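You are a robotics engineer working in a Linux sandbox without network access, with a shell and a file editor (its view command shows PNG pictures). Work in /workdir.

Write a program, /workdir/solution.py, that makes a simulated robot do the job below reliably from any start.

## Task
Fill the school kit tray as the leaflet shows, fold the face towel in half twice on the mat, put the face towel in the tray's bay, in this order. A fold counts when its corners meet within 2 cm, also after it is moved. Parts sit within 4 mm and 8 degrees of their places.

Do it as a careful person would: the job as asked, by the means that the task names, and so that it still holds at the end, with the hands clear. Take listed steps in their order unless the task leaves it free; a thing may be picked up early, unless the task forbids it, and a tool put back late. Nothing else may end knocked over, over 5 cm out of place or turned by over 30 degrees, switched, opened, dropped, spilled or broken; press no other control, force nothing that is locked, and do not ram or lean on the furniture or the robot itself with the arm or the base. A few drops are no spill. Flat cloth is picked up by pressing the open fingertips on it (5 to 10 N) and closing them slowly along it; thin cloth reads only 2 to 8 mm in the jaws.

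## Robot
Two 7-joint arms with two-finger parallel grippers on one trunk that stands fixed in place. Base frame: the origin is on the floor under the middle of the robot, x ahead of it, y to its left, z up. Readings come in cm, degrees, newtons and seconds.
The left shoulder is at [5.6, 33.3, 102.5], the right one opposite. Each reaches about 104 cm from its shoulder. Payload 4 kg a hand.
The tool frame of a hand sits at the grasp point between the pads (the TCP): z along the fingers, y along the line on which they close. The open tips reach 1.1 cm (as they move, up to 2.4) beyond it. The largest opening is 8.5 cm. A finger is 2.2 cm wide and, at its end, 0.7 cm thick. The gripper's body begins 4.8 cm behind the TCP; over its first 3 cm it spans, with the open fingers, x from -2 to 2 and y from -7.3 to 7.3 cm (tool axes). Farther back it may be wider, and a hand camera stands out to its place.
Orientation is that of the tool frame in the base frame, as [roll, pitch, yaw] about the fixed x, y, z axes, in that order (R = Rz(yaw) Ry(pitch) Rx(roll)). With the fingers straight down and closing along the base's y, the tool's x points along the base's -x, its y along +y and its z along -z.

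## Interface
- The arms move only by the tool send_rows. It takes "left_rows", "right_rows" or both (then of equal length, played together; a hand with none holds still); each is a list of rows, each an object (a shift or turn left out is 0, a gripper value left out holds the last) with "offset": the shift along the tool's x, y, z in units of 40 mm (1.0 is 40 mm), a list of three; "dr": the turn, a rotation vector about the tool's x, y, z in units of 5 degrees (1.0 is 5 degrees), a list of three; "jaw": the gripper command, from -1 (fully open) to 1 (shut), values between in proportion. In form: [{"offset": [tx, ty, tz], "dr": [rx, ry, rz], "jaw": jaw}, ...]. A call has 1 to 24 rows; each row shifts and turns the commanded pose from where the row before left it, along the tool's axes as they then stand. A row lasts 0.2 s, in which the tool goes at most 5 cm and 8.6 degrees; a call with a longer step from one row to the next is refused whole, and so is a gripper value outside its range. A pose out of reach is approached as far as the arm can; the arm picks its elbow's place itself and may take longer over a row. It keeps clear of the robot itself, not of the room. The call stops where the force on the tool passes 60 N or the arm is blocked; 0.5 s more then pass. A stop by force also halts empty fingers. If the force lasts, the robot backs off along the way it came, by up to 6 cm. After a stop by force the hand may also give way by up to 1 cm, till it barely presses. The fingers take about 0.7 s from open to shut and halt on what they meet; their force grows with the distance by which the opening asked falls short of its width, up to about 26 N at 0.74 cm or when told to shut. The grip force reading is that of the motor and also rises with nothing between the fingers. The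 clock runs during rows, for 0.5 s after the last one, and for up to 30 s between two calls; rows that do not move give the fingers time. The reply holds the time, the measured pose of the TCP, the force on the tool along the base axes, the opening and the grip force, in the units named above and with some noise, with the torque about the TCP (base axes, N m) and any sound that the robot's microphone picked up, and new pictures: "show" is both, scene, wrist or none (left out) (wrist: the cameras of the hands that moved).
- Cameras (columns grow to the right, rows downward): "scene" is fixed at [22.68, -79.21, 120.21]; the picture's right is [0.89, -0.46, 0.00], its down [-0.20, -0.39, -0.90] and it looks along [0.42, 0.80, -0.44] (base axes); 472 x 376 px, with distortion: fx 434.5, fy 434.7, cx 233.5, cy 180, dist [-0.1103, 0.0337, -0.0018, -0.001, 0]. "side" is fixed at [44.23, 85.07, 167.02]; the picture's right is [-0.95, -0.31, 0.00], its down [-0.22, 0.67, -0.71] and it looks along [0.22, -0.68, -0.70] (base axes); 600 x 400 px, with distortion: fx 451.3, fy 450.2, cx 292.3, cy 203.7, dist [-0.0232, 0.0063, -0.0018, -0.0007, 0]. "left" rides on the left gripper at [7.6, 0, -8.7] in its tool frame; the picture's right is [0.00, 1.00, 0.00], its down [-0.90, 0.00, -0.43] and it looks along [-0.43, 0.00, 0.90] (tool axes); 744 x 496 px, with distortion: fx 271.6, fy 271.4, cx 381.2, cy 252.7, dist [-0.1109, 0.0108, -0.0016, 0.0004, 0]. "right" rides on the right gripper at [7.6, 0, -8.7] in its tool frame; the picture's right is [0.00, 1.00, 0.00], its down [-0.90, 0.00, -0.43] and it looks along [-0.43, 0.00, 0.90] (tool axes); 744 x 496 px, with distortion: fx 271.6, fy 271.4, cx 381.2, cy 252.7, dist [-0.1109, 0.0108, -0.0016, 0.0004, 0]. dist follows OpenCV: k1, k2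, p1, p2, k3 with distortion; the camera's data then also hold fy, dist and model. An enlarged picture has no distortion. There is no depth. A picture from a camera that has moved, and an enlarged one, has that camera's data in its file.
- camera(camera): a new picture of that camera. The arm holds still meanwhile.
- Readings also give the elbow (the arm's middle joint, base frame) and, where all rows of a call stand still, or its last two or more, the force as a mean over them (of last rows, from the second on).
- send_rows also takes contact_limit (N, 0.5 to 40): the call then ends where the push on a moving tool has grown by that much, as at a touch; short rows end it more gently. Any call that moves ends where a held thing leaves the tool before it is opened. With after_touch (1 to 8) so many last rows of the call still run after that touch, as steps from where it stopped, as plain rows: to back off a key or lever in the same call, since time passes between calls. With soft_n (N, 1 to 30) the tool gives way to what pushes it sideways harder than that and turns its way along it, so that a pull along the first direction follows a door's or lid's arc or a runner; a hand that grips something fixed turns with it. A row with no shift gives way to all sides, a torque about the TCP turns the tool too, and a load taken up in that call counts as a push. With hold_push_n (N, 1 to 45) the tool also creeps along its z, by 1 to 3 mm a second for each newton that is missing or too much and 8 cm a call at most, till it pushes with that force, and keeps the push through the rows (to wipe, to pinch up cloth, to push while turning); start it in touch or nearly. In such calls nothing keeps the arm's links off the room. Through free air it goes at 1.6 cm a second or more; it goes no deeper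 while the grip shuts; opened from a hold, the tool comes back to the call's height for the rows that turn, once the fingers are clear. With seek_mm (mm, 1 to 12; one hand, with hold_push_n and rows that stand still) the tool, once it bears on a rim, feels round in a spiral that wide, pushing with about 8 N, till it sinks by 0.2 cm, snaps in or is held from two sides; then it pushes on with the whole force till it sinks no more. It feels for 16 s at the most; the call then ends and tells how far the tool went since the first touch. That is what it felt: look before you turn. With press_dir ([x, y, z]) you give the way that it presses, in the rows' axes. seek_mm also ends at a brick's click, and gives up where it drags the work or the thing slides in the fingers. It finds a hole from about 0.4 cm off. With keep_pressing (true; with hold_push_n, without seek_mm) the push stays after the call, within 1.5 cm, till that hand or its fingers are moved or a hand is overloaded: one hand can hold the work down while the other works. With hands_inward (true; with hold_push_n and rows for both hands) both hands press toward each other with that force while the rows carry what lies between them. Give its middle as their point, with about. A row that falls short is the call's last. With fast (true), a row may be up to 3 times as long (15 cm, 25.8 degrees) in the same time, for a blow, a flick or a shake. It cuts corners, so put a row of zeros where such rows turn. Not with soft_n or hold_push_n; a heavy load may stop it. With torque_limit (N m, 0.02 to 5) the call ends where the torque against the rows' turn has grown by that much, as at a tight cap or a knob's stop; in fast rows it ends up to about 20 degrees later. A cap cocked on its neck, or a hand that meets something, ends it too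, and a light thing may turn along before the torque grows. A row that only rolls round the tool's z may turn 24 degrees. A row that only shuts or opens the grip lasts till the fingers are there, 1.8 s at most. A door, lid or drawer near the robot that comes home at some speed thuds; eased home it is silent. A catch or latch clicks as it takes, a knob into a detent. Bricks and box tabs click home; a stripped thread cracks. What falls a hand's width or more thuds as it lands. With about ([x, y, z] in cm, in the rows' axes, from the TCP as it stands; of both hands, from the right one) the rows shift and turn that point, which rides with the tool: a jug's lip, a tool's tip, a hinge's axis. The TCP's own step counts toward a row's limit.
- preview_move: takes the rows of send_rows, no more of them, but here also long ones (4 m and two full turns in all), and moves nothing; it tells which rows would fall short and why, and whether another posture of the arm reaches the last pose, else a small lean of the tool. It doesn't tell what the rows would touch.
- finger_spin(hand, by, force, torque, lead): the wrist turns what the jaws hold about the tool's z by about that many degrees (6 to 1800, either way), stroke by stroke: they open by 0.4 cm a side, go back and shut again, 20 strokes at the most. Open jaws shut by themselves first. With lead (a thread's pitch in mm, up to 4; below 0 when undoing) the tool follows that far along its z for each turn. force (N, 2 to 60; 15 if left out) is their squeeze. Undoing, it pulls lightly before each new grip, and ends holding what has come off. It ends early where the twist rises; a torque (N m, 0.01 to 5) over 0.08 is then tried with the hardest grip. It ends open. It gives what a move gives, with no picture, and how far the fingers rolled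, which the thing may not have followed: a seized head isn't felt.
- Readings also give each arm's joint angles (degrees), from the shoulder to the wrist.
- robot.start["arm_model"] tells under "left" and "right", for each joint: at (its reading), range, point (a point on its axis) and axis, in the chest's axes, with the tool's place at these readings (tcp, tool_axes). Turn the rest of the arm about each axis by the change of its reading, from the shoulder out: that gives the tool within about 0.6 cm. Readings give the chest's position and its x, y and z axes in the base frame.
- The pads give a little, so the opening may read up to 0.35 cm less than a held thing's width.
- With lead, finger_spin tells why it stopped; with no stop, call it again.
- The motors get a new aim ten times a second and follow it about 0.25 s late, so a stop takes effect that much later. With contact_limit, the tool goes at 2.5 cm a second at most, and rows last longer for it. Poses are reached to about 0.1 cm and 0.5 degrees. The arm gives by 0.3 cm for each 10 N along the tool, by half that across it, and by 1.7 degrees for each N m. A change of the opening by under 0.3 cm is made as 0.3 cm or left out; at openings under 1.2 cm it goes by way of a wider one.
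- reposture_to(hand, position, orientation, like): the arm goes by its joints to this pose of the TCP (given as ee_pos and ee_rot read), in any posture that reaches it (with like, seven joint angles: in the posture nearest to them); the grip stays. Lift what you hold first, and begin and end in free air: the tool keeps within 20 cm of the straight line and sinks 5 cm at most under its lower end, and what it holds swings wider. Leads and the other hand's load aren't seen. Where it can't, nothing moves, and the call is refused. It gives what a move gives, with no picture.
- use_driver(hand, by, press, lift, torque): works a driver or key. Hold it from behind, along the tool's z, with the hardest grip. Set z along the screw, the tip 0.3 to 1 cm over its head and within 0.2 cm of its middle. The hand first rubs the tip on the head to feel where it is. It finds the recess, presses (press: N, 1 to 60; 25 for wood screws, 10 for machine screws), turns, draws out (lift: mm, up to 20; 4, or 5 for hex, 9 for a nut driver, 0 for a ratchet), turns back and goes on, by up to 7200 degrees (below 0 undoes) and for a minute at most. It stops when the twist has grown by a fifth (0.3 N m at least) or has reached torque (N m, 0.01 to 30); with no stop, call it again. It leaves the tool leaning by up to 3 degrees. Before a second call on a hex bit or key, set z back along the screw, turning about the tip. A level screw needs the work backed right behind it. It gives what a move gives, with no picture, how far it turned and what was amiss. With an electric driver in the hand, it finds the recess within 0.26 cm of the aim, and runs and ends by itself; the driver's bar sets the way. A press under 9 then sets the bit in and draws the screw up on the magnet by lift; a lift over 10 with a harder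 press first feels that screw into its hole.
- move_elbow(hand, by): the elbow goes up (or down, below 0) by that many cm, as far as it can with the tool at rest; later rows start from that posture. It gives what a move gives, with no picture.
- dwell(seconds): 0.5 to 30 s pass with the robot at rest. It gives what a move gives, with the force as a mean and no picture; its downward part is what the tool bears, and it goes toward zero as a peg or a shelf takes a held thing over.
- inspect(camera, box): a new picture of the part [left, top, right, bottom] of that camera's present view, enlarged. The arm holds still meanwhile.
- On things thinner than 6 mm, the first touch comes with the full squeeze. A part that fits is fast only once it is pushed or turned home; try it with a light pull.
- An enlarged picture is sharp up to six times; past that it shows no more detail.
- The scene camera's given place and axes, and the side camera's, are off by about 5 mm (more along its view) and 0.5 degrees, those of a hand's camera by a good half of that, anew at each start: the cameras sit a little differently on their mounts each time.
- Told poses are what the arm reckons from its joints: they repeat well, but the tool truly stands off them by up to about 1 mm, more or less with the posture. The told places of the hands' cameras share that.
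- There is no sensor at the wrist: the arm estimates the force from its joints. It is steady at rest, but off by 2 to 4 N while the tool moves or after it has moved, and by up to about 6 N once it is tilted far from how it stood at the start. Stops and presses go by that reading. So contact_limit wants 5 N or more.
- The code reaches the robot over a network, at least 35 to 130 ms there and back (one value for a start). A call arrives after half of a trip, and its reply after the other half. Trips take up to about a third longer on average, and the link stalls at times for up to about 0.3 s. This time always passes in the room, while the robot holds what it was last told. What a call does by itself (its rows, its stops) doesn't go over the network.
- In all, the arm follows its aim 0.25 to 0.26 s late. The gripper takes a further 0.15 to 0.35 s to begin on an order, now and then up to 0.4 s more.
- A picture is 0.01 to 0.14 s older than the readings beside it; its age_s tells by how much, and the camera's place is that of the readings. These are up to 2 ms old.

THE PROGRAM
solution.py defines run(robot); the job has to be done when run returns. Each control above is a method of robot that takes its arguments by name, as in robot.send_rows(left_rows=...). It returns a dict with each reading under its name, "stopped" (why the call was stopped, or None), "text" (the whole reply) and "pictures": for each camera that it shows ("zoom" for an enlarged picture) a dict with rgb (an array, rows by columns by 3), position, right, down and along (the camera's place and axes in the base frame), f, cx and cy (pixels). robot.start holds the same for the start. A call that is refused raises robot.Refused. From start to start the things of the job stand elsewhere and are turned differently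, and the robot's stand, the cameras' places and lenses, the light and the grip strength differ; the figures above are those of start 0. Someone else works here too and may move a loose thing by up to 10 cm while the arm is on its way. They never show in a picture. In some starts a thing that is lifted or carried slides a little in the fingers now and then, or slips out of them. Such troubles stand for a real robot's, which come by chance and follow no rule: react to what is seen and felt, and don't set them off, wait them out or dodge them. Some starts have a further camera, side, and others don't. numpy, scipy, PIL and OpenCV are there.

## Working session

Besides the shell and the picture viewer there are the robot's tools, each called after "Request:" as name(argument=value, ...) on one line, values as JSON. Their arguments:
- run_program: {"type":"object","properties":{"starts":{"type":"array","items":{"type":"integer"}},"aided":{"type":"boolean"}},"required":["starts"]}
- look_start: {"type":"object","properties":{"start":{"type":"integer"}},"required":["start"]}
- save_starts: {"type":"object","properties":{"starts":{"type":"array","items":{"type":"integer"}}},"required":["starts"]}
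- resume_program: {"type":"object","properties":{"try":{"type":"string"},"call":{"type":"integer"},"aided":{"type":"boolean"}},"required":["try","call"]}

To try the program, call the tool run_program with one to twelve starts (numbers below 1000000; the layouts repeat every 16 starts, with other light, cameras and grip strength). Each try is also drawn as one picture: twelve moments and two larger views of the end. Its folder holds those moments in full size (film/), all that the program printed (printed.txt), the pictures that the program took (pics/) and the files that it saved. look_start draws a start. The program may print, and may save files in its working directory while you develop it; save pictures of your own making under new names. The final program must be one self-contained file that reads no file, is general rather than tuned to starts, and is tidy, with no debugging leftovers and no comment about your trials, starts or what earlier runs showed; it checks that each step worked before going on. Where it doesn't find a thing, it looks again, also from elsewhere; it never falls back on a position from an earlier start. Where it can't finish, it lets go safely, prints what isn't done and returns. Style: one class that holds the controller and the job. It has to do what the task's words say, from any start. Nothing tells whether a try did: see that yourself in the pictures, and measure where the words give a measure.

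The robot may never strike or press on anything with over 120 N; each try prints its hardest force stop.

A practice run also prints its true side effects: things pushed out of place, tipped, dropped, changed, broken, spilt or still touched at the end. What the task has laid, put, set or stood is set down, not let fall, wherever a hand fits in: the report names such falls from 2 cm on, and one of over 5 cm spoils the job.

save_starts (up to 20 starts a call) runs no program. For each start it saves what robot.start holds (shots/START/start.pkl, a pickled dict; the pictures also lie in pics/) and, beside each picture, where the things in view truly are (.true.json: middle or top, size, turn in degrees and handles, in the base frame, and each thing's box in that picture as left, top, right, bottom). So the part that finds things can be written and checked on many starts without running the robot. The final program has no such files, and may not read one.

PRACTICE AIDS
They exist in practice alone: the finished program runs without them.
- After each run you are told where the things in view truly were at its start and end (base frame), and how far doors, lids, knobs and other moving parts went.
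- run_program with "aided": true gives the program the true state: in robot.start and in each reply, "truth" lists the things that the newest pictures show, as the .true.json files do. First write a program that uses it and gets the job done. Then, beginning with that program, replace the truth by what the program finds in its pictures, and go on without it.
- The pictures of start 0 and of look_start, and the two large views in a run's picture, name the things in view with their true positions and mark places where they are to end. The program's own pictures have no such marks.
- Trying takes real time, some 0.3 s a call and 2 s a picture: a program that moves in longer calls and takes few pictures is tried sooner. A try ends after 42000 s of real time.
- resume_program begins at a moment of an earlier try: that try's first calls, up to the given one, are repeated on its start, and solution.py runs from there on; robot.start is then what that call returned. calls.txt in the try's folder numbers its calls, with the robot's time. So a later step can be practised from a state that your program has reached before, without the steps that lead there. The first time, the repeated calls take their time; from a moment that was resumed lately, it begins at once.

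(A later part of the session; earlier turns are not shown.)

```bash
cd /workdir/src; cat a_head.py f_towel.py
```

```text
"""Fills the school kit tray, folds the face towel twice and lays it in the tray's bay.

Lengths are in cm and angles in degrees, in the robot's base frame. The frame of the tray, and of
a part that sits in it, has x from the bay toward the sockets, y to the left and z up.
"""
import contextlib
import functools
import itertools
from collections import namedtuple

import cv2
import numpy as np
from scipy import ndimage, spatial
from scipy.spatial.transform import Rotation

X, Y, UP = np.eye(3)
HANDS = ('left', 'right')
SIDE = {'left': 1, 'right': -1}
OTHER = {'left': 'right', 'right': 'left'}
SHOULDER = {'left': np.array([6, 33, 102.5]), 'right': np.array([6, -33, 102.5])}
UPPER_ARM, FOREARM, WRIST = 42.1, 31.4, 30.95
LEAST_BEND = 6.  # the wrist flips where it straightens
TABLE = 73.0
CLEAR = TABLE + 17.5

TRAY_HEIGHT, FLOOR = 3.5, .4
BAY, BAY_SIZE = np.array([-5., 0, 0]), 19.2
MAT = np.array([1, 31.5, 0])
LEAFLET = np.array([(u, v, z) for u, z in ((17.5, 0), (24, 0), (32, 25.5), (38, 25.5)) for v in (1, 61)])
TOWEL, TOWEL_THICKNESS = 30.2, .6
FRONT_EDGE = -19.
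PULL = 11.  # how far the tray is drawn toward the robot while it is filled
SECOND_GRIP = 7.
OVERHANG = 6.8  # how far the folded towel's corner is slid over the table's edge

# The hand's ways with the folded towel, as (x, z, tilt, opening): from the table's edge, and from the middle of the bay.
CLAMPING = ((-9, 5, 55, 8.5), (-8, -6, 72, 8.5), (-3.6, -5.7, 75, 8.5), (-1.5, -3.5, 72, 8.5), (-1.2, -.8, 68, 8.5), (-.9, .2, 62, 1.8))
LIFTING = ((0, 6, 40, 1.3), (4, 16, 25, 1.3), (5, 21, 25, 1.3))
LAYING = ((6, 21, 25, 1.3), (10.5, 17, 28, 1.3), (10.5, 15.5, 28, 1.3), (5, 11.5, 30, 1.3), (-1.2, 5.5, 33, 1.3), (-4.2, 1.8, 33, 1.3))
LEAVING = ((-4.2, 1.8, 33, 3.5), (-7, 6, 33, 3.5), (-7.5, 11, 30, 3.5))

# The share of red in each colour, and its share of blue as the imaginary part.
COLOURS = {'beige': [.375 + .27j], 'mat': [.24 + .31j, .3 + .29j], 'pink': [.43 + .3j], 'teal': [.14 + .435j, .25 + .385j],
           'white': [.338 + .315j], 'brown': [.46 + .2j], 'yellow': [.54 + .05j, .49 + .12j], 'red': [.6 + .17j, .69 + .12j],
           'green': [.24 + .2j, .3 + .17j], 'blue': [.18 + .52j, .24 + .46j], 'purple': [.37 + .41j]}
GROUND = ('beige', 'mat', 'pink', 'teal')
UNSEEN = .35

# cap: the length of the upper end that has the colour; socket and hole: the place and size of its opening in the tray.
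Part = namedtuple('Part', 'name size round colour cap socket hole')
NOTEBOOK = Part('notebook', (.7, 9.4, 14.6), False, 'yellow', 10.5, (13.5, 0), (.91, 9.7))
ERASER = Part('eraser', (1.25, 2.2, 5.6), False, 'white', 5.6, (13.21, 7.51), (1.47, 2.48))
HIGHLIGHTER = Part('highlighter', (1.6, 1.6, 9.), True, 'green', 9., (13.21, -7.41), (1.8,))
CRAYONS = Part('crayon box', (2.3, 6.1, 9.5), False, 'red', 9.5, (8., 5.61), (2.58, 6.39))
TUBE = Part('pencil tube', (3.6, 3.6, 10.), True, 'blue', 2.8, (8., -2.), (3.82,))
GLUE = Part('glue stick', (2., 2., 8.5), True, 'purple', 2.6, (8., -7.11), (2.21,))
SPIRAL = .4  # the share of the notebook's width that is its binding
LEAFLET_ORDER = (NOTEBOOK, ERASER, HIGHLIGHTER, CRAYONS, TUBE, GLUE)


class Pose(namedtuple('Pose', 'p R')):
    """A place and a rotation matrix; a @ b chains two poses."""

    def __matmul__(self, other):
        return Pose(self.p + self.R @ other.p, self.R @ other.R)

    def inverse(self):
        return Pose(-self.p @ self.R, self.R.T)

    def shifted(self, by):
        return Pose(self.p + by, self.R)

    def apply(self, points):
        return np.asarray(points, float) @ self.R.T + self.p

    def local(self, points):
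        return (np.asarray(points, float) - self.p) @ self.R


# tool: the TCP in the part's frame; skew: by how much the jaws meet the part askew before they shut.
Grip = namedtuple('Grip', 'tool width lean skew cost')
# One hand's share of a part's way: it takes the part at `source` and brings it to `target`.
Leg = namedtuple('Leg', 'hand grip source target')


def ending(legs, target):
    return legs[:-1] + [legs[-1]._replace(target=target)]


def turn(axis, degrees):
    return Rotation.from_rotvec(np.radians(degrees) * np.asarray(axis, float)).as_matrix()


def rz(degrees):
    return turn(UP, degrees)


def place(x=0., y=0., z=0., yaw=0.):
    return Pose(np.array([x, y, z], float), rz(yaw))


def norm(v):
    return np.linalg.norm(v, axis=-1)


def unit(v):
    return v / np.maximum(norm(v), 1e-9)[..., None]


def flat(v):
    return unit(np.asarray(v, float) * [1, 1, 0])


def at(p, z):
    return np.array([p[0], p[1], z], float)


def heading(v):
    return np.degrees(np.arctan2(v[..., 1], v[..., 0]))


def wrap(angle, period=360.):
    return (angle + period / 2) % period - period / 2


def above(value, limit, scale):
    """A cost that grows with the square of the excess over a limit."""
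    return (np.maximum(value - limit, 0) / scale) ** 2


def cheapest(options):
    return min(options, key=lambda option: option[0], default=(np.inf, None))


def tool(azimuth, lean=0.):
    """Fingers down and leaning toward the azimuth, the camera on that side, the jaws closing across."""
    return rz(azimuth) @ turn(Y, -lean) @ np.diag([1., -1, -1])


def jaw(width):
    return float(np.clip(1 - width / 4.25, -1, 1))


def tip(width):
    """How far the fingertips stand beyond the TCP at an opening."""
    return 2.4 - 5.715 * (1 - np.sqrt(1 - ((width / 2 - .52) / 5.715) ** 2))


def hand_boxes(width):
    """The hand at an opening, as boxes in the tool frame: (middles, half sizes)."""
    h, t = width / 2, tip(width)
    knuckle, elbow = h + 3.3, 6.2 + .13 * width
    finger = [(-1.1, 1.1, h, h + .7, t - 3.75, t), (-1.1, 1.1, h, h + 1.35, t - 4.2, t - .65),
              (-1.95, 1.95, h + .2, h + 1.4, t - 7, t - 3.5), (-1.35, 1.35, h, knuckle, t - 5.7, t - 4.2),
              (-1.35, 1.35, h, max(knuckle, (knuckle + elbow) / 2), t - 7.4, t - 5.7), (-1.35, 1.35, 0, elbow, -9, t - 7.4)]
    body = [(-2, 2, -4.2, 4.2, -10, -4.7), (-3.8, 3.8, -3.8, 3.8, -14, -10), (-5.5, -3.2, -1.5, 1.5, -11.9, -8.2),
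            (6.4, 9.6, -1.5, 1.5, -11.4, -8.2), (3, 7, -.8, .8, -12.5, -10), (3, 7.7, -4.6, 4.6, -16.7, -13.5),
            (-4.6, 4.6, -4.6, 4.6, -36, -14)]
    boxes = np.array(finger + [(a, b, -d, -c, e, f) for a, b, c, d, e, f in finger] + body).reshape(-1, 3, 2)
    return boxes.mean(2), np.diff(boxes)[..., 0] / 2


def box_points(low, high, spacing):
    """Points spread over the faces of a box."""
    axes = [np.linspace(a, b, int(np.ceil((b - a) / spacing)) + 1) for a, b in zip(low, high)]
    points = np.stack(np.meshgrid(*axes), -1).reshape(-1, 3)
    return points[((points == low) | (points == high)).any(1)]


@functools.lru_cache(None)
def hand_points(width, spacing):
    return np.vstack([box_points(m - s, m + s, spacing) for m, s in zip(*hand_boxes(width))])


def part_points(part, spacing=1.2):
    a, b, height = part.size
    points = box_points((-a / 2, -b / 2, 0), (a / 2, b / 2, height), spacing)
    if part.round:
        points[:, :2] *= np.minimum(1, a / 2 / np.maximum(norm(points[:, :2]), 1e-6))[:, None]
    return points


def hand_gap(hand_pose, width, points):
    """The least distance between the hand and some points; below zero where they meet."""
    local = hand_pose.local(points)
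    local = local[(np.abs(local[:, :2]) < 13).all(1) & (local[:, 2] < 6)]
    if not len(local):
        return 3.
    middles, halves = hand_boxes(width)
    return min(3., (np.abs(local[:, None] - middles) - halves).max(2).min())


def wrist_offset(hand, pose):
    return pose.p - WRIST * pose.R[:, 2] - SHOULDER[hand]


def roll(hand, pose):
    """Roughly the last joint's angle: zero with the camera on the side away from the shoulder."""
    return -heading(flat(wrist_offset(hand, pose)) @ pose.R)


def joints(hand, pose):
    """Shoulder, elbow (as high as it goes), wrist and TCP."""
    offset = wrist_offset(hand, pose)
    span, along = norm(offset), unit(offset)
    ahead = np.clip((UPPER_ARM ** 2 + span ** 2 - FOREARM ** 2) / (2 * span), 0, UPPER_ARM)
    elbow = ahead * along + np.sqrt(UPPER_ARM ** 2 - ahead ** 2) * unit(UP - along[2] * along)
    return np.array([0 * UP, elbow, offset, pose.p - SHOULDER[hand]]) + SHOULDER[hand]


def wrist_angles(hand, pose):
    """How far the wrist bends toward the shoulder, how far it bends in all, and how far the tool is twisted."""
    shoulder, elbow, wrist, _ = joints(hand, pose)
    forearm, fingers = unit(wrist - elbow), pose.R[:, 2]
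    inward = np.cross(flat(np.cross(UP, wrist - shoulder)), forearm)
    twist = wrap(heading(np.cross(forearm, fingers) @ pose.R) + 90)
    return np.degrees(np.arctan2(fingers @ inward, fingers @ forearm)), np.degrees(np.arccos(fingers @ forearm)), twist


def strain(hand, pose):
    """How near a pose, and the 4 cm over it, come to the arm's limits; infinite beyond them."""
    offset = wrist_offset(hand, pose)
    span = norm(offset)
    if not 28 < span < 72.4 or norm(offset + 4 * UP) > 72.9:
        return np.inf
    inward, bend, twist = wrist_angles(hand, pose)
    twist = max(abs(twist), abs(roll(hand, pose)))
    if inward < LEAST_BEND or bend > 110 or twist > 150:
        return np.inf
    return above(span, 66, 3) + above(-span, -36, 3) + above(-inward, -16, 4) + above(bend, 90, 10) + above(twist, 80, 35)


def polyline(corners, step):
    """Points at even steps along a broken line, from the first step to its end."""
    corners = np.array(corners, float)
    run = np.r_[0, np.cumsum(norm(np.diff(corners[:, :3], axis=0)))]
    marks = np.linspace(0, run[-1], int(run[-1] / step) + 2)[1:]
    return np.stack([np.interp(marks, run, column) for column in corners.T], 1)


def way(frame, *points):
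    """Points given in a level frame, as (x, y, z, yaw) in the base frame."""
    return [(*frame.apply(point), heading(frame.R[:, 0])) for point in points]


def between(corners, sides):
    """The frame in the middle of an edge: its y runs from the corner on side -1 to that on side 1."""
    along = sum(sides[hand] * corners[hand] for hand in HANDS)
    return place(*sum(corners.values()) / 2, heading(along) - 90)


def fingertips(point, R, width):
    """The pose of a hand whose rounded fingertips rest on a point."""
    return Pose(point + .5 * UP - (tip(width) - .5) * R[:, 2] + .6 * np.clip(4 * R[2, 0], -1, 1) * R[:, 0], R)


def tilted(frame, x, z, tilt, width, axes):
    """The pose of a hand that tilts toward a frame's x, one finger under the other and its tip at x and z."""
    R = frame.R @ turn(Y, -tilt)
    return Pose(frame.apply([x, 0, z]) + R @ (width / 2 * X - tip(width) * axes[:, 2]), R @ axes)


def angle_between(a, b):
    return np.degrees(Rotation.from_matrix(a.R.T @ b.R).magnitude())


class Failed(Exception):
    """A step did not work."""


class Slipped(Failed):
    """A thing has slipped out of the fingers."""


class Moved(Failed):
    """A part is not where it was seen."""

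    def __init__(self, part):
        super().__init__('the %s is not where it was' % part.name)
        self.part = part

    # ------------------------------------------------------------------ folding the towel

    @staticmethod
    def outline(view, height, whole=True):
        """The towel's outline in a view, taken to lie at a height over the table; fingers may cut it into pieces."""
        mask = cv2.morphologyEx(view.colours['pink'].astype(np.uint8), cv2.MORPH_OPEN, np.ones((2, 2)), anchor=(0, 0))
        pieces = sorted(cv2.findContours(mask, cv2.RETR_EXTERNAL, cv2.CHAIN_APPROX_NONE)[0], key=cv2.contourArea, reverse=True)
        if not pieces or cv2.contourArea(pieces[0]) < 800:
            raise Failed('the towel is not to be seen')
        pieces = pieces[:1] if whole else [piece for piece in pieces if cv2.contourArea(piece) > 60]
        points = view.on_level(np.vstack(pieces)[:, 0].astype(float), TABLE + height)
        for shape, pose, _ in [] if whole else view.hands:  # the pads mirror the towel's colour
            points = points[~shape.hides(pose, view.pose.p, points, .15)]
        return points - height * UP

    def look_down(self, point):
        """A picture of the bench round a point, from the nearer hand."""
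        over = Pose(at(point - 16 * self.bench.R[:, 0], TABLE + 25), self.bench.R @ tool(0, 28))
        hand = self.free_hand(over)
        self.travel(hand, self.within_reach(hand, over), width=8.5)
        return self.look(hand)

    def see_towel(self, around, height, view=None):
        """Returns the towel's outline, and the pose and size of the oblong round it, turned nearly as `around`."""
        outline = self.outline(view or self.look_down(around.p), height)
        (x, y), _, angle = cv2.minAreaRect(outline[:, :2].astype(np.float32))
        cloth = place(x, y, TABLE, heading(around.R[:, 0]) + wrap(angle - heading(around.R[:, 0]), 90))
        return outline, cloth, np.ptp(cloth.local(outline), axis=0)[:2]

    @staticmethod
    def corner(outline, frame, x, y):
        """Where the outermost edges of the layers meet; the signs x and y tell the corner in a frame."""
        points = frame.local(outline) * [x, y, 1]
        near = points[norm(points - points[points[:, :2].sum(1).argmax()]) < 2.8]
        return frame.apply(near.max(0) * [x, y, 1])

    def see_corner(self, hand, frame, x, y, expected, height):
        """Finds a corner of the towel from where a hand stands; x and y tell which one in a frame."""
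        outline = self.outline(self.look(hand), height, False)
        near = outline[norm(outline - expected) < 7]
        if not len(near) or norm(self.corner(near, frame, x, y) - expected) > 5:
            raise Failed('the towel is not where it was')
        return self.corner(near, frame, x, y)

    def stance(self, hand, frames, lean, azimuths=(-90, 90), width=3.):
        """The best tool axes for fingertips that ride in a frame which takes several poses: (cost, axes)."""
        things = self.obstacles(self.tray, self.places, None)
        options = []
        for azimuth in azimuths:
            poses = [fingertips(frame.p, frame.R @ tool(azimuth, lean), 0) for frame in frames]
            cost = sum(strain(hand, pose) for pose in poses) + lean / 8
            if cost < np.inf:
                cost += sum(above(-hand_gap(pose, width, thing), -1, .3) for pose in poses for thing, _ in things)
            options.append((cost, tool(azimuth, lean)))
        return cheapest(options)

    def pinch(self, spots, width, layers, force=7):
        """Presses open fingertips on the towel and closes them along it; spots are the poses of the touch."""
        for height in (3, 0):
            if not self.move({hand: fingertips(spot.p + (layers * .55 + height) * UP, spot.R, width) for hand, spot in spots.items()}, width=width):
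                raise Failed('a hand is held up on its way to the towel')
        rows = [{}] * 3 + [{'jaw': jaw(opening)} for opening in np.linspace(width, 0, 5)[1:]]
        down = -next(iter(spots.values())).R[2]
        self.call('send_rows', **{hand + '_rows': rows for hand in spots}, hold_push_n=force, press_dir=down.tolist())
        self.check_pinch(spots, layers)

    def check_pinch(self, hands, layers):
        if min(map(self.width, hands)) < .15 * layers:
            raise Slipped('the towel is not in the fingers')

    def carry(self, holds, corners, step=1.8):
        """Moves pinched cloth along a broken line of (x, y, z, yaw); holds are the fingertips' poses in the moving frame."""
        corners = np.array(corners)
        corners[:, 3] = np.unwrap(corners[:, 3], period=360)
        frames = [place(*values) for values in polyline(corners, step)]
        paths = {hand: [self.within_reach(hand, fingertips(*(frame @ hold), 0)) for frame in frames] for hand, hold in holds.items()}
        if not self.follow(paths):
            raise Failed('the arms cannot carry the towel there')

    def release(self, hands, width):
        self.call('send_rows', **{hand + '_rows': [{'jaw': jaw(width)}] for hand in hands})
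        self.move({hand: self.within_reach(hand, self.pose(hand).shifted(5 * UP)) for hand in hands}, 1.4)

    def first_fold(self):
        """Lays one edge of the open towel on the opposite one, a hand at each corner; returns the frame of the second fold."""
        mat = self.bench @ place(*MAT)
        outline, cloth, size = self.see_towel(mat, .45)
        if np.abs(size - TOWEL - .8).max() > 2.5:
            raise Failed('the towel does not lie open')
        span, options = TOWEL / 2 - P['iv'] + P['slack'], []
        for frame, lean in itertools.product((cloth, cloth @ place(yaw=90)), (10, 20, 28, 35)):
            sides = {hand: SIDE[hand] * np.sign(frame.R[1, 1]) for hand in HANDS}
            top = frame.local(mat.p)[0] - 20
            stances = {hand: self.stance(hand, [frame @ place(x, side * span, z) for x, z in ((-13.5, 0), (top, 13), (top + 17, 4))], lean)
                       for hand, side in sides.items()}
            options.append((sum(cost for cost, _ in stances.values()), (frame, sides, top, {hand: R for hand, (_, R) in stances.items()})))
        cost, (frame, sides, top, axes) = cheapest(options)
        if cost == np.inf:
            raise Failed('the hands do not reach the towel')
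        onward = -np.sign(frame.local(self.tray.apply(BAY))[1] - frame.local(mat.p)[1])

        corners = {hand: self.corner(outline, frame, -1, side) for hand, side in sides.items()}
        for hand in HANDS:
            self.travel(hand, self.within_reach(hand, fingertips(corners[hand] + 9 * UP, frame.R @ axes[hand], 4.5)), width=4.5)
            self.elbow_up(hand, 2)
        seen = {hand: self.see_corner(hand, frame, -1, side, corners[hand], .5) for hand, side in sides.items()}
        if max(norm(seen[hand] - corners[hand]) for hand in HANDS) > 1.5:
            raise Failed('the towel is not where it was')
        edge = between(seen, sides)
        self.pinch({hand: Pose(seen[hand] + edge.R @ [P['iu'], -side * P['iv'], 0], edge.R @ axes[hand]) for hand, side in sides.items()}, 4.5, 1)

        holds = {hand: Pose(side * span * Y, axes[hand]) for hand, side in sides.items()}
        frame = Pose(frame.p, edge.R)
        start = frame.local(edge.p) + P['iu'] * X
        aside = start[1] + np.clip(frame.local(self.bench.apply(MAT - 1.5 * Y))[1] - start[1], -2, 2) * P['steer']
        self.carry(holds, way(frame, start + .2 * UP, start + [-1, 0, 5], (top, aside, 13), (top + 5, aside, 13), (top + 9, aside, 10)))
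        self.check_pinch(HANDS, 1)
        seen = {hand: self.see_corner(hand, frame, 1, side, frame.apply([top + 21, aside + side * TOWEL / 2, 0]), .6) for hand, side in sides.items()}
        end = between(seen, sides)
        gathered = top + 20.3 - frame.local(end.p)[0]  # the more cloth the jaws have gathered, the farther it unrolls
        log('GATHER1', gathered)
        end = end @ place(-P['short1'] - P['g1'] * gathered, onward * P['shift'], 0, -onward * P['rot'])
        holds = {hand: Pose(side * (span - P['slack2']) * Y, axes[hand]) for hand, side in sides.items()}
        self.carry(holds, way(frame, (top + 9, aside, 10)) + way(end, (-4, 0, 6.5), (-1.5, 0, 4), (0, 0, 1.5)), 1.4)
        self.check_pinch(HANDS, 1)
        self.release(HANDS, 3.)
        self.move({hand: self.within_reach(hand, self.pose(hand).shifted([0, 5 * SIDE[hand], 6])) for hand in HANDS})
        return end @ place(-3.5, 0, 0, 90 * onward), -onward

    def second_fold(self, around, open_side):
        """Lays one end of the halved towel on the other, holding the middle of that end; returns the folded towel's frame,
        whose x points from the four corners across it."""
        outline, frame, size = self.see_towel(around, 1.)
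        if np.abs(size - [TOWEL + 1.5, TOWEL / 2 + .5]).max() > 2.5:
            raise Failed('the first fold is not true')
        across = -open_side * P['pos']
        start, end = (self.corner(outline, frame, x, open_side) for x in (-1, 1))
        points = [start + frame.R @ [2, across, 0], frame.p + 12 * UP, end + frame.R @ [-4, across, 3]]
        _, (hand, axes) = cheapest((cost, (hand, axes)) for hand in HANDS for lean in (20, 28, 35)
                                   for cost, axes in [self.stance(hand, [Pose(point, frame.R) for point in points], lean)])
        self.park(OTHER[hand])
        self.travel(hand, self.within_reach(hand, fingertips(points[0] + frame.R @ [15, 0, 10], frame.R @ axes, 0)), width=1.3)
        before = self.see_corner(hand, frame, 1, open_side, end, 1.1)
        self.move({hand: self.within_reach(hand, fingertips(points[0] + 10 * UP, frame.R @ axes, 4.5))}, width=4.5)
        seen = self.see_corner(hand, frame, -1, open_side, start, .6)
        if max(norm(seen - start), norm(before - end)) > 2:
            raise Failed('the towel is not where it was')
        spot = Pose(seen, frame.R) @ place(P['ins'], across)
        self.pinch({hand: spot @ Pose(np.zeros(3), axes)}, 4.5, 2)

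        holds = {hand: Pose(np.zeros(3), axes)}
        self.carry(holds, way(spot, (0, 0, .5), (P['lx'], 0, 5), (5.5 + P['lx'], 0, 10.5), (12, 0, 12), (15, 0, 10)))
        self.check_pinch(holds, 2)
        end = Pose(self.see_corner(hand, frame, 1, open_side, end, 1.1), frame.R)
        gathered = end.local(before)[0]
        log('GATHER2', gathered)
        end = end @ place(-P['short2'] - P['g2'] * (gathered - 1.3), across + open_side * P['skew'])
        self.carry(holds, way(spot, (15, 0, 10)) + way(end, (-3.5, 0, 7), (-1.2, 0, 4.5), (0, 0, 2.5)), 1.4)
        self.check_pinch(holds, 2)
        self.release(holds, 3.5)
        return end @ place(-4, 0, 0, 180 + 45 * open_side)

    def see_folded(self, around, view):
        """The frame of the twice folded towel, and where its four corners lie."""
        outline, cloth, size = self.see_towel(around @ place(yaw=45), 1.8, view)
        if np.abs(size - TOWEL / 2 - .8).max() > 2.5:
            raise Failed('the towel does not lie folded twice')
        return cloth @ place(yaw=-45), self.corner(outline, cloth, -1, 1)

    def front_edge(self, view):
        """A frame like the bench's, on the edge where the bright table top ends."""
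        offsets = np.arange(FRONT_EDGE - 6, FRONT_EDGE + 6, .05)
        middle = self.bench.local(view.pose.p)[1]
        grid = self.bench.apply([[(u, middle + v, 0) for u in offsets] for v in range(-24, 25, 2)])
        light = np.median(view.read(view.rgb.sum(2, np.float32), view.project(grid)), 0)
        return self.bench @ place(offsets[ndimage.gaussian_filter1d(light, 4, order=1).argmax()])

    def slide(self, *poses, force=8):
        """Slides the folded towel from its pose through others, pressing the open fingertips on its middle."""
        frames = [pose.shifted(2 * UP) for start, end in zip(poses, poses[1:]) for pose in [start] + self.arc(start, end, 6, 30)]
        cost, (hand, axes) = cheapest((cost, (hand, axes)) for hand in HANDS for lean in (0, 12, 24)
                                      for cost, axes in [self.stance(hand, frames, lean, range(0, 360, 15), 6.)])
        if cost == np.inf:
            raise Failed('the hands do not reach the towel')
        self.park(OTHER[hand])
        self.travel(hand, self.within_reach(hand, fingertips(poses[0].p + 6 * UP, poses[0].R @ axes, 6)), width=6)
        self.move({hand: fingertips(poses[0].p + 2.2 * UP, poses[0].R @ axes, 6)}, 2.)
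        for start, end in zip(poses, poses[1:]):
            held = start.inverse() @ self.pose(hand)
            rows = [{}] * 3 + self.rows(hand, [frame @ held for frame in self.arc(start, end, 1.5, 7.5)])
            self.call('send_rows', **{hand + '_rows': rows[:24]}, hold_push_n=force, press_dir=(-axes[2]).tolist())
        with contextlib.suppress(Slipped):  # cloth that bulges between the fingers counts as held
            self.move({hand: self.pose(hand).shifted(2 * UP)}, 1., width=6.5)
        self.rise(hand, 4, 2.)

    @staticmethod
    def arc(start, end, step, turning):
        """Level frames at even steps from one to another."""
        yaw, angle = heading(start.R[:, 0]), heading(end.R[:, 0] @ start.R)
        count = int(max(norm(end.p - start.p) / step, abs(angle) / turning)) + 1
        return [place(*start.p + t * (end.p - start.p), yaw + t * angle) for t in np.arange(1, count + 1) / count]

    def stow(self, around):
        """Slides the folded towel's corners over the table's edge, clamps all four and lays the towel in the bay."""
        view = self.look_down(around.p)
        edge, (cloth, corner) = self.front_edge(view), self.see_folded(around, view)
        options = []
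        for hand, v, side, lean, yaw in itertools.product(HANDS, (24, 29, 34), (-90, 90), (-30, -20, -10, 0, 10), (-45, 45)):
            ways = (edge @ place(0, v), CLAMPING + LIFTING), (self.tray @ place(*BAY, yaw), LAYING + LEAVING)
            cost = np.mean([strain(hand, tilted(frame, x, z, min(tilt, 55), width, tool(side, lean))) for frame, keys in ways for x, z, tilt, width in keys])
            options.append((cost + (lean / 40) ** 2, (hand, edge @ place(0, v), tool(side, lean), yaw)))
        cost, (hand, edge, axes, yaw) = cheapest(options)
        if cost == np.inf:
            raise Failed('no hand can take the towel to the bay')
        log('STOW', hand, self.bench.local(edge.p), axes[2], yaw, cost)

        for _ in range(3):
            goal = edge @ place(norm(cloth.p - corner) - OVERHANG)
            turning = [Pose((goal @ place(6)).p, cloth.R)] if goal.local(cloth.p)[0] > 8 else []
            self.slide(cloth, *turning, goal)
            cloth, corner = self.see_folded(goal, None)
            beyond, aside, _ = edge.local(corner)
            log('SLID', beyond, aside, heading(cloth.R[:, 0] @ edge.R))
            if abs(beyond + OVERHANG) < 1.3 and angle_between(cloth, edge) < 12:
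                break
        else:
            raise Failed('the towel does not slide')
        self.park(OTHER[hand])
        clamping = [tilted(edge @ place(0, aside), *key, axes) for key in CLAMPING]
        self.travel(hand, clamping[0], width=8.5)
        self.sweep(hand, clamping[1:3], 1.3)
        self.peek('under', edge.p)
        self.sweep(hand, clamping[3:-1], 1.3)
        self.peek('up', edge.p)
        self.sweep(hand, clamping[-1:], 1.2, width=1.8)
        self.grip(hand, 0)
        self.peek('clamped', edge.p)
        log('CLAMP', self.width(hand))
        self.check_pinch([hand], 4)
        bay = self.tray @ place(*BAY, yaw)
        self.sweep(hand, [tilted(edge @ place(0, aside), *key, axes) for key in LIFTING] + [tilted(bay, *LAYING[0], axes)], 2.)
        self.check_pinch([hand], 4)
        self.sweep(hand, [tilted(bay, *key, axes) for key in LAYING[1:]], 1.3)
        self.check_pinch([hand], 4)
        self.mark('laid', hand)
        self.sweep(hand, [tilted(bay, *LEAVING[0], axes)], .5, width=LEAVING[0][3])
        self.sweep(hand, [tilted(bay, *key, axes) for key in LEAVING[1:]], 1.3)
        return bay

    def square_up(self, bay):
        """Slides the towel into a corner of the bay, whose walls even out its layers."""
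        cloth, corner = self.see_folded(bay, None)
        log('INBAY', bay.local(cloth.p), heading(cloth.R[:, 0] @ bay.R), bay.local(corner))
        back = place(P['back'])
        goal = bay @ place(-BAY_SIZE / 2 ** .5 - P['over']) @ place(*-cloth.local(corner)[:2])
        self.slide(cloth @ back, goal @ back, force=P['force'])
```

```bash
cd /workdir/src; cat a_see.py b_move.py
```

```text
class Shape:
    """Upright prisms: edges to look for in pictures, and solids that hide what lies behind them."""

    def __init__(self, prisms, holes=()):
        self.solids, edges = [], []
        for outline, low, high in prisms:
            foot, top = outline + low * UP, outline + high * UP
            sides = unit(np.cross(np.roll(outline, -1, 0) - outline, UP))
            self.solids.append((np.vstack([sides, UP, -UP]), np.r_[(sides * outline).sum(1), high, -low]))
            for i, side in enumerate(sides):
                edges += [(top[i - 1], top[i], sides[i - 1], UP, False), (foot[i - 1], foot[i], sides[i - 1], -UP, False),
                          (foot[i], top[i], sides[i - 1], side, len(sides) > 8)]
        edges += [(rim[i - 1], rim[i], UP, UP, False) for rim in holes for i in range(len(rim))]
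        start, end, one, other, smooth = map(np.array, zip(*edges))
        counts = np.clip(norm(end - start) / .15, 1, 28).astype(int)
        self.along, self.one, self.other, self.smooth = (np.repeat(a, counts, 0) for a in (unit(end - start), one, other, smooth))
        self.points = np.vstack([a + np.outer((np.arange(n) + 1) / (n + 1), b - a) for a, b, n in zip(start, end, counts)])

    def hides(self, pose, eye, points, margin):
        """Which of the points this shape, grown by a margin, hides from an eye."""
        eye, rays = pose.local(eye), (points - eye) @ pose.R
        hidden = np.zeros(len(points), bool)
        for normals, levels in self.solids:
            closing = rays @ normals.T
            reach = (levels + margin - normals @ eye) / np.where(closing == 0, 1e-12, closing)
            hidden |= np.where(closing < 0, reach, 0).max(1) < np.where(closing < 0, 1, reach).min(1)
        return hidden

    def edges(self, pose, view, others):
        """The edge points that a view shows, as indices; others are (shape, pose, margin) that may hide them."""
        eye = pose.local(view.pose.p) - self.points
        one, other = (eye * self.one).sum(1) > 0, (eye * self.other).sum(1) > 0
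        shown = np.flatnonzero(np.where(self.smooth, one != other, one | other) & view.shows(pose.apply(self.points)))
        for shape, where, margin in [(self, pose, -.02)] + view.hands + others:
            shown = shown[~shape.hides(where, view.pose.p, pose.apply(self.points[shown]), margin)]
        return shown


def oblong(a, b, x=0., y=0.):
    return np.array([[-1, -1, 0], [1, -1, 0], [1, 1, 0], [-1, 1, 0]]) * [a / 2, b / 2, 0] + [x, y, 0]


def circle(diameter, x=0., y=0.):
    return np.array([rz(angle)[:, 0] for angle in range(0, 360, 9)]) * diameter / 2 + [x, y, 0]


def section(part, size, x=0., y=0.):
    return circle(size[0], x, y) if part.round else oblong(*size[:2], x, y)


@functools.lru_cache(None)
def part_shape(part):
    outline = oblong(part.size[0], part.size[1] - SPIRAL, 0, -SPIRAL / 2) if part is NOTEBOOK else section(part, part.size)
    return Shape([(outline, 0, part.size[2])])


@functools.lru_cache(None)
def hand_shape(width):
    return Shape([(oblong(*2 * half[:2], *middle[:2]), middle[2] - half[2], middle[2] + half[2])
                  for middle, half in zip(*hand_boxes(width)) if middle[2] > -10 and middle[0] < 1 or middle[2] < -12])


BLOCK = Shape([(oblong(10, 20, 10), 0, TRAY_HEIGHT)],
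              [section(part, part.hole, *part.socket) + TRAY_HEIGHT * UP for part in LEAFLET_ORDER])
BLOCK_TOP = place(10, 0, TRAY_HEIGHT)
WALLS = Shape([(outline, 0, TRAY_HEIGHT) for outline in (oblong(.4, 20, -14.8), oblong(20, .4, -5, 9.8), oblong(20, .4, -5, -9.8))])
STAND = Shape([(oblong(4.4, 10.6), -.3, .5), (oblong(2.4, 10.6), .5, 3)])
PAD = np.array([(1.21, -2.63, 0), (1.21, .34, 0), (1.1, .77, 0), (.78, 1.08, 0), (.35, 1.2, 0)])
OPEN_FINGERS = Shape([(np.vstack([PAD, PAD[::-1] * [-1, 1, 1]]), *ends) for ends in ((4.33, 4.86), (-4.86, -4.33))])
FINGERS_FRAME = Pose(np.zeros(3), turn(X, 90))


def stances(part, slopes=(0,)):
    """The ways in which a part rests on a level: standing, or lying with one end raised by a slope."""
    lying = [turn(Y, 90 - slope) @ rz(spin) for slope in slopes for spin in (0, 90)[:1 + (part in (ERASER, CRAYONS))]]
    return [Pose(-(part_points(part, .4) @ R[2]).min() * UP, R) for R in [np.eye(3)] * (0 in slopes) + lying]


def middle(part, pose):
    return pose.apply(part.size[2] / 2 * UP)


def reversed_ends(part, pose):
    """A lying part's pose with its ends changed over."""
    return pose @ Pose(part.size[2] * UP, turn(Y if part is NOTEBOOK else X, 180))


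def coloured_points(part, R):
    """Points that show a part's colour. White shows only on the face that is uppermost under the rotation R."""
    half = np.array([*part.size[:2], part.cap]) / 2
    grid = np.array(list(itertools.product((-1, 0, 1), (-1, -.35, .35, 1), np.linspace(-1, 1, 5))))
    if part.round:
        grid[:, :2] /= np.maximum(norm(grid[:, :2]), 1)[:, None]
    points = grid * (.82 * half - .05)
    if part.colour == 'white':
        axis = np.abs(R[2]).argmax()
        points[:, axis] = half[axis] * np.sign(R[2, axis])
    return points + (part.size[2] - half[2]) * UP


def camera_pose(picture):
    axes = np.array([picture['right'], picture['down'], picture['along']]).T
    return Pose(np.array(picture['position'], float), Rotation.from_matrix(axes).as_matrix())


class View:
    """A picture, with the pose of its camera (x to the right, y down, z along the view) and of the hands."""

    def __init__(self, picture, pose, hands):
        self.rgb, self.pose, self.hands = picture['rgb'], pose, hands
        self.size = np.array(self.rgb.shape[1::-1])
        self.focal = np.array([picture['f'], picture.get('fy', picture['f'])])
        self.centre = np.array([picture['cx'], picture['cy']])
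        self.dist = np.array(picture.get('dist', np.zeros(5)), float)

    def project(self, points):
        local = self.pose.local(points)
        x, y = (local[..., i] / np.maximum(local[..., 2], .01) for i in range(2))
        k1, k2, p1, p2, _ = self.dist
        r2 = x * x + y * y
        gain = 1 + k1 * r2 + k2 * r2 * r2 + 2 * (p1 * y + p2 * x)
        return np.stack([x * gain + p2 * r2, y * gain + p1 * r2], -1) * self.focal + self.centre

    def rays(self, pixels):
        plain = cv2.undistortPoints(((pixels - self.centre) / self.focal)[:, None], np.eye(3), self.dist)[:, 0]
        return np.c_[plain, np.ones(len(plain))] @ self.pose.R.T

    def on_level(self, pixels, z):
        rays = self.rays(pixels)
        return self.pose.p + rays * ((z - self.pose.p[2]) / np.minimum(rays[:, 2], -.01))[:, None]

    def shows(self, points):
        pixels = self.project(points)
        return ((pixels > 4) & (pixels < self.size - 5)).all(-1)

    @staticmethod
    def read(image, pixels):
        return cv2.remap(image, pixels.astype(np.float32), None, cv2.INTER_LINEAR, borderValue=UNSEEN)

    def colours(self):
        """A mask for each colour, with the table top as the white balance."""
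        image = cv2.GaussianBlur(self.rgb.astype(np.float32), (0, 0), .8) + 1
        light = image @ np.ones(3, np.float32)
        share = (image[..., 0] + 1j * image[..., 2]) / light
        beige = COLOURS['beige'][0]
        table = share[(np.abs(share - beige) < .025) & (light > 400)]
        if len(table) > 3000:
            share += beige - complex(np.median(table.real), np.median(table.imag))
        gaps = {name: np.min([np.abs(share - known) for known in some], 0) for name, some in COLOURS.items()}
        least = np.min(list(gaps.values()), 0)
        return {name: (gap == least) & (light > {'white': 400, 'beige': 200}.get(name, 75)) for name, gap in gaps.items()}

    def match(self, colour, covered=()):
        """One where the picture has a colour, zero on the bare ground, and between where other things are."""
        ground = np.any([self.colours[name] for name in GROUND], 0)
        match = np.where(self.colours[colour], 1, np.where(ground, 0, UNSEEN)).astype(np.float32)
        for points in covered:
            cv2.fillConvexPoly(match, cv2.convexHull(np.clip(self.project(points), -2000, 3000).astype(np.int32)), UNSEEN)
        return match

    def covers(self, match, bodies):
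        """How well each body, given by its points, fills a patch of its colour and leaves none round it."""
        pixels, around = self.project(bodies), circle(2)[::3, :2]
        margin = (.5 + .05 * norm(np.ptp(bodies[0], axis=0))) * self.focal[0] / norm(bodies[:, :1] - self.pose.p)[..., None]
        ring = np.take_along_axis(pixels, (pixels @ around.T).argmax(1)[..., None], 1) + margin * around
        return self.read(match, pixels).mean(1) - .5 * (self.read(match, ring) > .7).mean(1)

    def slopes(self):
        """The gradients of the colours along the columns and the rows, in units of the picture's grain."""
        image = cv2.GaussianBlur(np.log(self.rgb.astype(np.float32) + 25), (0, 0), 1.)
        slopes = [cv2.Sobel(image, -1, *order) for order in ((1, 0), (0, 1))]
        return [slope / (np.median(norm(slopes[0])) + .01) for slope in slopes]

    def ridges(self, pixels, normals, reach):
        """Along each normal: how sure each pixel is to be the crest of an edge across it, and that crest's exact place."""
        steps = np.arange(-reach - 1, reach + 2)
        line = pixels[:, None] + steps[:, None] * normals[:, None]
        (gx, gy), (nx, ny) = (self.read(slope, line) for slope in self.slopes), normals.T[..., None, None]
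        across, askew = norm(gx * nx + gy * ny), norm(gy * nx - gx * ny)[:, 1:-1]
        before, here, after = across[:, :-2], across[:, 1:-1], across[:, 2:]
        strength = np.maximum(here - 2 * askew - 1, 0) * (here > before) * (here >= after)
        return strength / (strength + 3), steps[1:-1] + (after - before) / np.maximum(4 * here - 2 * before - 2 * after, 1e-6)


def best_shift(crests, slopes, centre, scope):
    """Searches for the step that puts most edge points on crests; slopes tell their pixels per step."""
    random, reach = np.random.default_rng(0), crests.shape[1] // 2
    steps = np.vstack([np.zeros(6), random.normal(size=(3000, 6)) * scope])
    for blur in np.geomspace(max(reach / 14, 1), 1, 6):
        soft = ndimage.grey_dilation(crests, structure=-(np.arange(-int(2 * blur), int(2 * blur) + 1)[None] / blur) ** 2 / 5)
        offsets = np.clip(np.rint(steps @ slopes.T).astype(int) + reach, 0, 2 * reach)
        scores = soft[np.arange(len(soft)), offsets].mean(1) - .004 * ((steps + centre) ** 2).sum(1)
        best = steps[np.argsort(-scores)[:80]]
        jitter = np.linalg.inv(slopes.T @ slopes / len(slopes) / (blur / 2) ** 2 + 6 * np.eye(6) / scope ** 2)
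        steps = np.vstack([best, best.repeat(14, 0) + random.multivariate_normal(np.zeros(6), jitter, 80 * 14)])
    return best[0]


def fit(shape, pose, frame, spread, views, others):
    """Moves a shape till its edges lie on those in the views.

    It shifts along and turns about the axes of `frame`, by about `spread`. Returns the pose, and the share
    of the edge points that the pictures bear out.
    """
    def moved(step):
        change = step * spread
        return frame @ Pose(change[:3], Rotation.from_rotvec(change[3:], degrees=True).as_matrix()) @ frame.inverse() @ pose

    step = np.zeros(6)
    for scope in (1., .3, 0, 0):
        now, nudged, lines, slopes = moved(step), [moved(step + .01 * axis) for axis in np.eye(6)], [], []
        for view in views:
            shown = shape.edges(now, view, others)
            points = shape.points[shown]
            pixels = view.project(now.apply(points))
            normals = unit(view.project(now.apply(points + .01 * shape.along[shown])) - pixels) @ [[0, 1], [-1, 0]]
            slopes.append(np.stack([((view.project(near.apply(points)) - pixels) * normals).sum(1) / .01 for near in nudged], 1))
            lines += [(view, pixels, normals)] if len(shown) else []
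        slopes = np.vstack(slopes)
        if len(slopes) < 20:
            return pose, 0.
        reach = int(np.clip(2.5 * scope * np.percentile(norm(slopes), 90), 6, 200))
        crests, offsets = map(np.vstack, zip(*(view.ridges(pixels, normals, reach) for view, pixels, normals in lines)))
        change = best_shift(crests, slopes, step, scope) if scope else np.zeros(6)
        for window in (2.5, 2, 1.5, 1.5):
            weights = crests / (1 + ((offsets - (slopes @ change)[:, None]) / window) ** 2) ** 2
            nearest = np.arange(len(weights)), weights.argmax(1)
            weighted = slopes.T * weights[nearest] / 16
            change = np.linalg.solve(weighted @ slopes + np.eye(6), weighted @ offsets[nearest] - step)
        step += change
    return moved(step), (weights[nearest] > .2).mean()


def spot(points, stance, views, matches, allowed):
    """The likeliest places of a coloured thing, as (match, pose): its stance, turned about the vertical and shifted."""
    random, points = np.random.default_rng(0), stance.apply(points)

    def placed(states, points):
        across = (points[..., 0] + 1j * points[..., 1]) * np.exp(1j * states[:, 2:]) + states[:, :1] + 1j * states[:, 1:2]
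        return np.stack(np.broadcast_arrays(across.real, across.imag, points[..., 2]), -1)

    def scores(states):
        return np.mean([view.covers(match, placed(states, points)) for view, match in zip(views, matches)], 0)

    seeds = [np.zeros((0, 3))]
    for view, match in zip(views, matches):
        blobs = ndimage.label(match == 1)[0]
        if blobs.any():
            odds = np.bincount(blobs.ravel())[blobs[blobs > 0]] ** -.5
            pixels = random.choice(np.argwhere(blobs)[:, ::-1], 6000, p=odds / odds.sum())
            anchors, states = random.choice(points, 6000), np.c_[np.zeros((6000, 2)), random.uniform(-np.pi, np.pi, 6000)]
            states[:, :2] = (view.on_level(pixels, anchors[:, 2]) - placed(states, anchors[:, None])[:, 0])[:, :2]
            seeds.append(states[allowed(np.c_[states[:, :2], np.full(6000, TABLE)])][:2000])
    states, found = np.vstack(seeds), []
    if not len(states):
        return found
    states = states[np.argsort(-scores(states))[:100]]
    for jitter in (1, .7, .5, .3, .2, .1):
        tries = states[:, None] + np.vstack([np.zeros(3), random.normal(size=(15, 3))]) * [jitter, jitter, 2 * jitter / norm(points[:, :2]).max()]
        marks = scores(tries.reshape(-1, 3)).reshape(-1, 16)
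        states, marks = tries[np.arange(len(tries)), marks.argmax(1)], marks.max(1)
    middles = placed(states, points).mean(1)
    while len(found) < 4 and marks.max() > .4:
        x, y, yaw = states[marks.argmax()]
        found.append((marks.max(), place(x, y, 0, np.degrees(yaw)) @ stance))
        marks[(norm(middles - middles[marks.argmax()]) < 1.5) & (np.abs(np.cos(states[:, 2] - yaw)) > .9)] = 0
    return found


class KitPacker:
    """The controller of both arms, and the job."""

    def __init__(self, robot):
        self.robot = robot
        self.state = dict(robot.start)
        self.aim = {hand: self.pose(hand) for hand in HANDS}
        self.mount = {hand: self.pose(hand).inverse() @ camera_pose(robot.start['pictures'][hand]) for hand in HANDS}
        self.bench = self.tray = self.stand = None
        self.places, self.seated, self.held, self.astray = {}, [], {}, {}

    # ------------------------------------------------------------------ moving

    def call(self, control, **arguments):
        reply = getattr(self.robot, control)(**arguments)
        self.state.update(reply)
        for hand in HANDS:
            if hand + '_rows' in arguments or arguments.get('hand') == hand:
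                self.aim[hand] = self.pose(hand)
        if 'left the tool' in (reply.get('stopped') or ''):
            raise Slipped('something slipped out of the fingers')
        return reply

    def pose(self, hand):
        return Pose(np.array(self.state[hand + '_ee_pos'], float),
                    Rotation.from_euler('xyz', self.state[hand + '_ee_rot'], degrees=True).as_matrix())

    def width(self, hand):
        return self.state[hand + '_grip_width']

    @staticmethod
    def line(hand, start, end, step=4.6, turning=7.5):
        """Poses from start to end, a row apart; the tool rolls the way that keeps its last joint in range."""
        axis = np.cross(start.R[:, 2], end.R[:, 2])
        swing = np.degrees(np.arctan2(norm(axis), start.R[:, 2] @ end.R[:, 2]))
        wanted = roll(hand, end) - roll(hand, start)
        twist = wanted + wrap(heading(end.R[:, 0] @ turn(unit(axis), swing) @ start.R) - wanted)
        count = int(max(norm(end.p - start.p) / step, np.hypot(swing, twist) / turning)) + 1
        return [Pose(start.p + t * (end.p - start.p), turn(unit(axis), swing * t) @ start.R @ rz(twist * t))
                for t in np.arange(1, count + 1) / count]

    def rows(self, hand, path):
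        rows, last = [], self.aim[hand]
        for pose in path:
            change = last.inverse() @ pose
            vector = Rotation.from_matrix(change.R).as_rotvec(degrees=True)
            count = int(max(norm(change.p) / 4.95, norm(vector) / 8.5)) + 1
            for i in range(count):
                offset = Rotation.from_rotvec(-vector * i / count, degrees=True).apply(change.p / count)
                rows.append({'offset': (offset / 4).tolist(), 'dr': (vector / count / 5).tolist()})
            last = pose
        return rows

    def follow(self, paths, width=None, **options):
        """Plays paths of one or both hands together; tells whether they ran to their end."""
        rows = {hand: self.rows(hand, path) for hand, path in paths.items()}
        count = max(map(len, rows.values()))
        for some in rows.values():
            some += [{} for _ in range(count - len(some))]
            if width is not None:
                some[0]['jaw'] = jaw(width)
        for i in range(0, count, 24):
            reply = self.call('send_rows', **{hand + '_rows': some[i:i + 24] for hand, some in rows.items()}, **options)
            if reply['stopped'] or 'out of reach' in reply['text']:
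                return False
        for hand, path in paths.items():  # friction stops the arm a little short of its aim
            self.aim[hand] = self.pose(hand).shifted(.6 * np.clip(path[-1].p - self.pose(hand).p, -.15, .15))
        return True

    def move(self, goals, step=4.6, **options):
        return self.follow({hand: self.line(hand, self.pose(hand), goal, step) for hand, goal in goals.items()}, **options)

    def sweep(self, hand, poses, step, **options):
        """Moves a hand straight from pose to pose."""
        path = [self.pose(hand)]
        for pose in poses:
            path += self.line(hand, path[-1], pose, step, 5.)
        if not self.follow({hand: path[1:]}, **options):
            raise Failed('the %s arm is held up' % hand)

    def rise(self, hand, by, step=1.2):
        self.move({hand: self.pose(hand).shifted(by * UP)}, step)

    def grip(self, hand, width):
        self.call('send_rows', **{hand + '_rows': [{'jaw': jaw(width)}]})

    def bulk(self, hand, spacing):
        """Points of a hand and what it holds, in the tool frame."""
        points = hand_points(self.width(hand), 2 * spacing)
        if hand not in self.held:
            return points
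        part, grip = self.held[hand]
        return np.vstack([points, grip.tool.local(part_points(part, spacing))])

    def raised(self, hand, pose, level):
        return pose.shifted(max(0., level - pose.apply(self.bulk(hand, 50.))[:, 2].min()) * UP)

    def within_reach(self, hand, pose):
        """Leans a pose about its lowest point till the arm reaches it with a bent wrist."""
        bulk = self.bulk(hand, 50.)
        for _ in range(60):
            offset = wrist_offset(hand, pose)
            too_far = norm(offset) > 72.6
            if not too_far and wrist_angles(hand, pose)[0] >= LEAST_BEND:
                break
            pivot = min(pose.apply(bulk), key=lambda point: point[2])
            lean = turn(unit(np.cross(offset, offset + SHOULDER[hand] - pivot)) if too_far else flat(np.cross(UP, offset)), 1.)
            pose = Pose(pivot + lean @ (pose.p - pivot), lean @ pose.R)
        return pose

    def lifts(self, hand, path):
        """How far each pose of a path has to rise: an empty hand passes over everything, a load as low as is safe."""
        if hand not in self.held:
            bulk = self.bulk(hand, 50.)
            return np.array([max(0., CLEAR - pose.apply(bulk)[:, 2].min()) for pose in path])
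        tops = np.vstack([points for points, _ in self.obstacles(self.tray, self.places, None)[1:]])
        tree, bulk, lifts = spatial.cKDTree(tops[:, :2]), self.bulk(hand, 1.5), []
        for pose in path:
            points = pose.apply(bulk)
            margin = min(4., 1.3 + .2 * min(norm((pose.p - end.p)[:2]) for end in (path[0], path[-1])))
            pairs = spatial.cKDTree(points[:, :2]).sparse_distance_matrix(tree, margin, output_type='ndarray')
            lifts.append(np.r_[0, TABLE + 3.5 - points[:, 2], tops[pairs['j'], 2] + 2 - points[pairs['i'], 2]].max())
        return ndimage.maximum_filter1d(lifts, 5)

    def route(self, hand, goal):
        """A path straight up, across above what is on the bench, and straight down to the goal."""
        start = self.pose(hand)
        level = [start] + self.line(hand, start, goal, 1.5 if hand in self.held else 2.3, 3.75)
        for i in range(1, len(level) - 1):
            inward = wrist_angles(hand, level[i])[0]
            lean = np.clip(20 - inward, 0, 3 * min(i, len(level) - 1 - i))
            level[i] = Pose(level[i].p, turn(flat(np.cross(UP, wrist_offset(hand, level[i]))), lean) @ level[i].R)
        across = [pose.shifted(lift * UP) for pose, lift in zip(level, self.lifts(hand, level))]
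        path = self.line(hand, start, across[0], 3.) + across[::2] + across[-1:] * 2 + self.line(hand, across[-1], goal, 3.)
        return [self.within_reach(hand, pose) for pose in path[:-1]] + [goal]

    def travel(self, hand, goal, width=None):
        """Takes a hand to a pose over the top of everything, in another posture of the arm if need be."""
        if hand not in self.held and self.state[hand + '_joint angles'][5] < -LEAST_BEND:
            self.unwind(hand)
        if not self.follow({hand: self.route(hand, goal)}, width=width):
            self.unwind(hand)
            if not self.follow({hand: self.route(hand, goal)}, width=width):
                raise Failed('the %s arm cannot get there' % hand)

    def unwind(self, hand):
        """Draws a hand back, high over the bench, and gives the arm its plain posture: elbow up, wrist unwound."""
        self.move({hand: self.within_reach(hand, self.raised(hand, self.pose(hand), CLEAR + 6))})
        here, azimuth = self.pose(hand), 5 * SIDE[hand]
        spot = at(SHOULDER[hand] + 40 * rz(azimuth)[:, 0], CLEAR + 16)
        self.move({hand: Pose(spot, tool(azimuth + roll(hand, here) * -.8))})
        for lean in (0, 45):
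            with contextlib.suppress(self.robot.Refused):
                orientation = Rotation.from_matrix(tool(azimuth, lean)).as_euler('xyz', degrees=True)
                return self.call('reposture_to', hand=hand, position=spot.tolist(), orientation=orientation.tolist(),
                                 like=[-5., 10., 0., 100., 0., 65. - lean, 0.])
            here = self.pose(hand)
            wrist = here.p - WRIST * here.R[:, 2]
            swing = np.cross(here.R[:, 2], unit(wrist - self.state[hand + '_elbow']))
            R = turn(unit(swing), np.degrees(np.arcsin(norm(swing)))) @ here.R
            self.move({hand: Pose(spot, R)})

    def elbow_up(self, hand, least=5):
        gain = joints(hand, self.pose(hand))[1, 2] - self.state[hand + '_elbow'][2]
        if gain > least:
            with contextlib.suppress(self.robot.Refused):
                self.call('move_elbow', hand=hand, by=float(gain - .5))

    def park(self, hand):
        rest = Pose(np.array([43, 52 * SIDE[hand], 100.]), tool(0, 10))
        if norm(self.pose(hand).p - rest.p) > 2:
            self.travel(hand, rest)
            self.elbow_up(hand)
```

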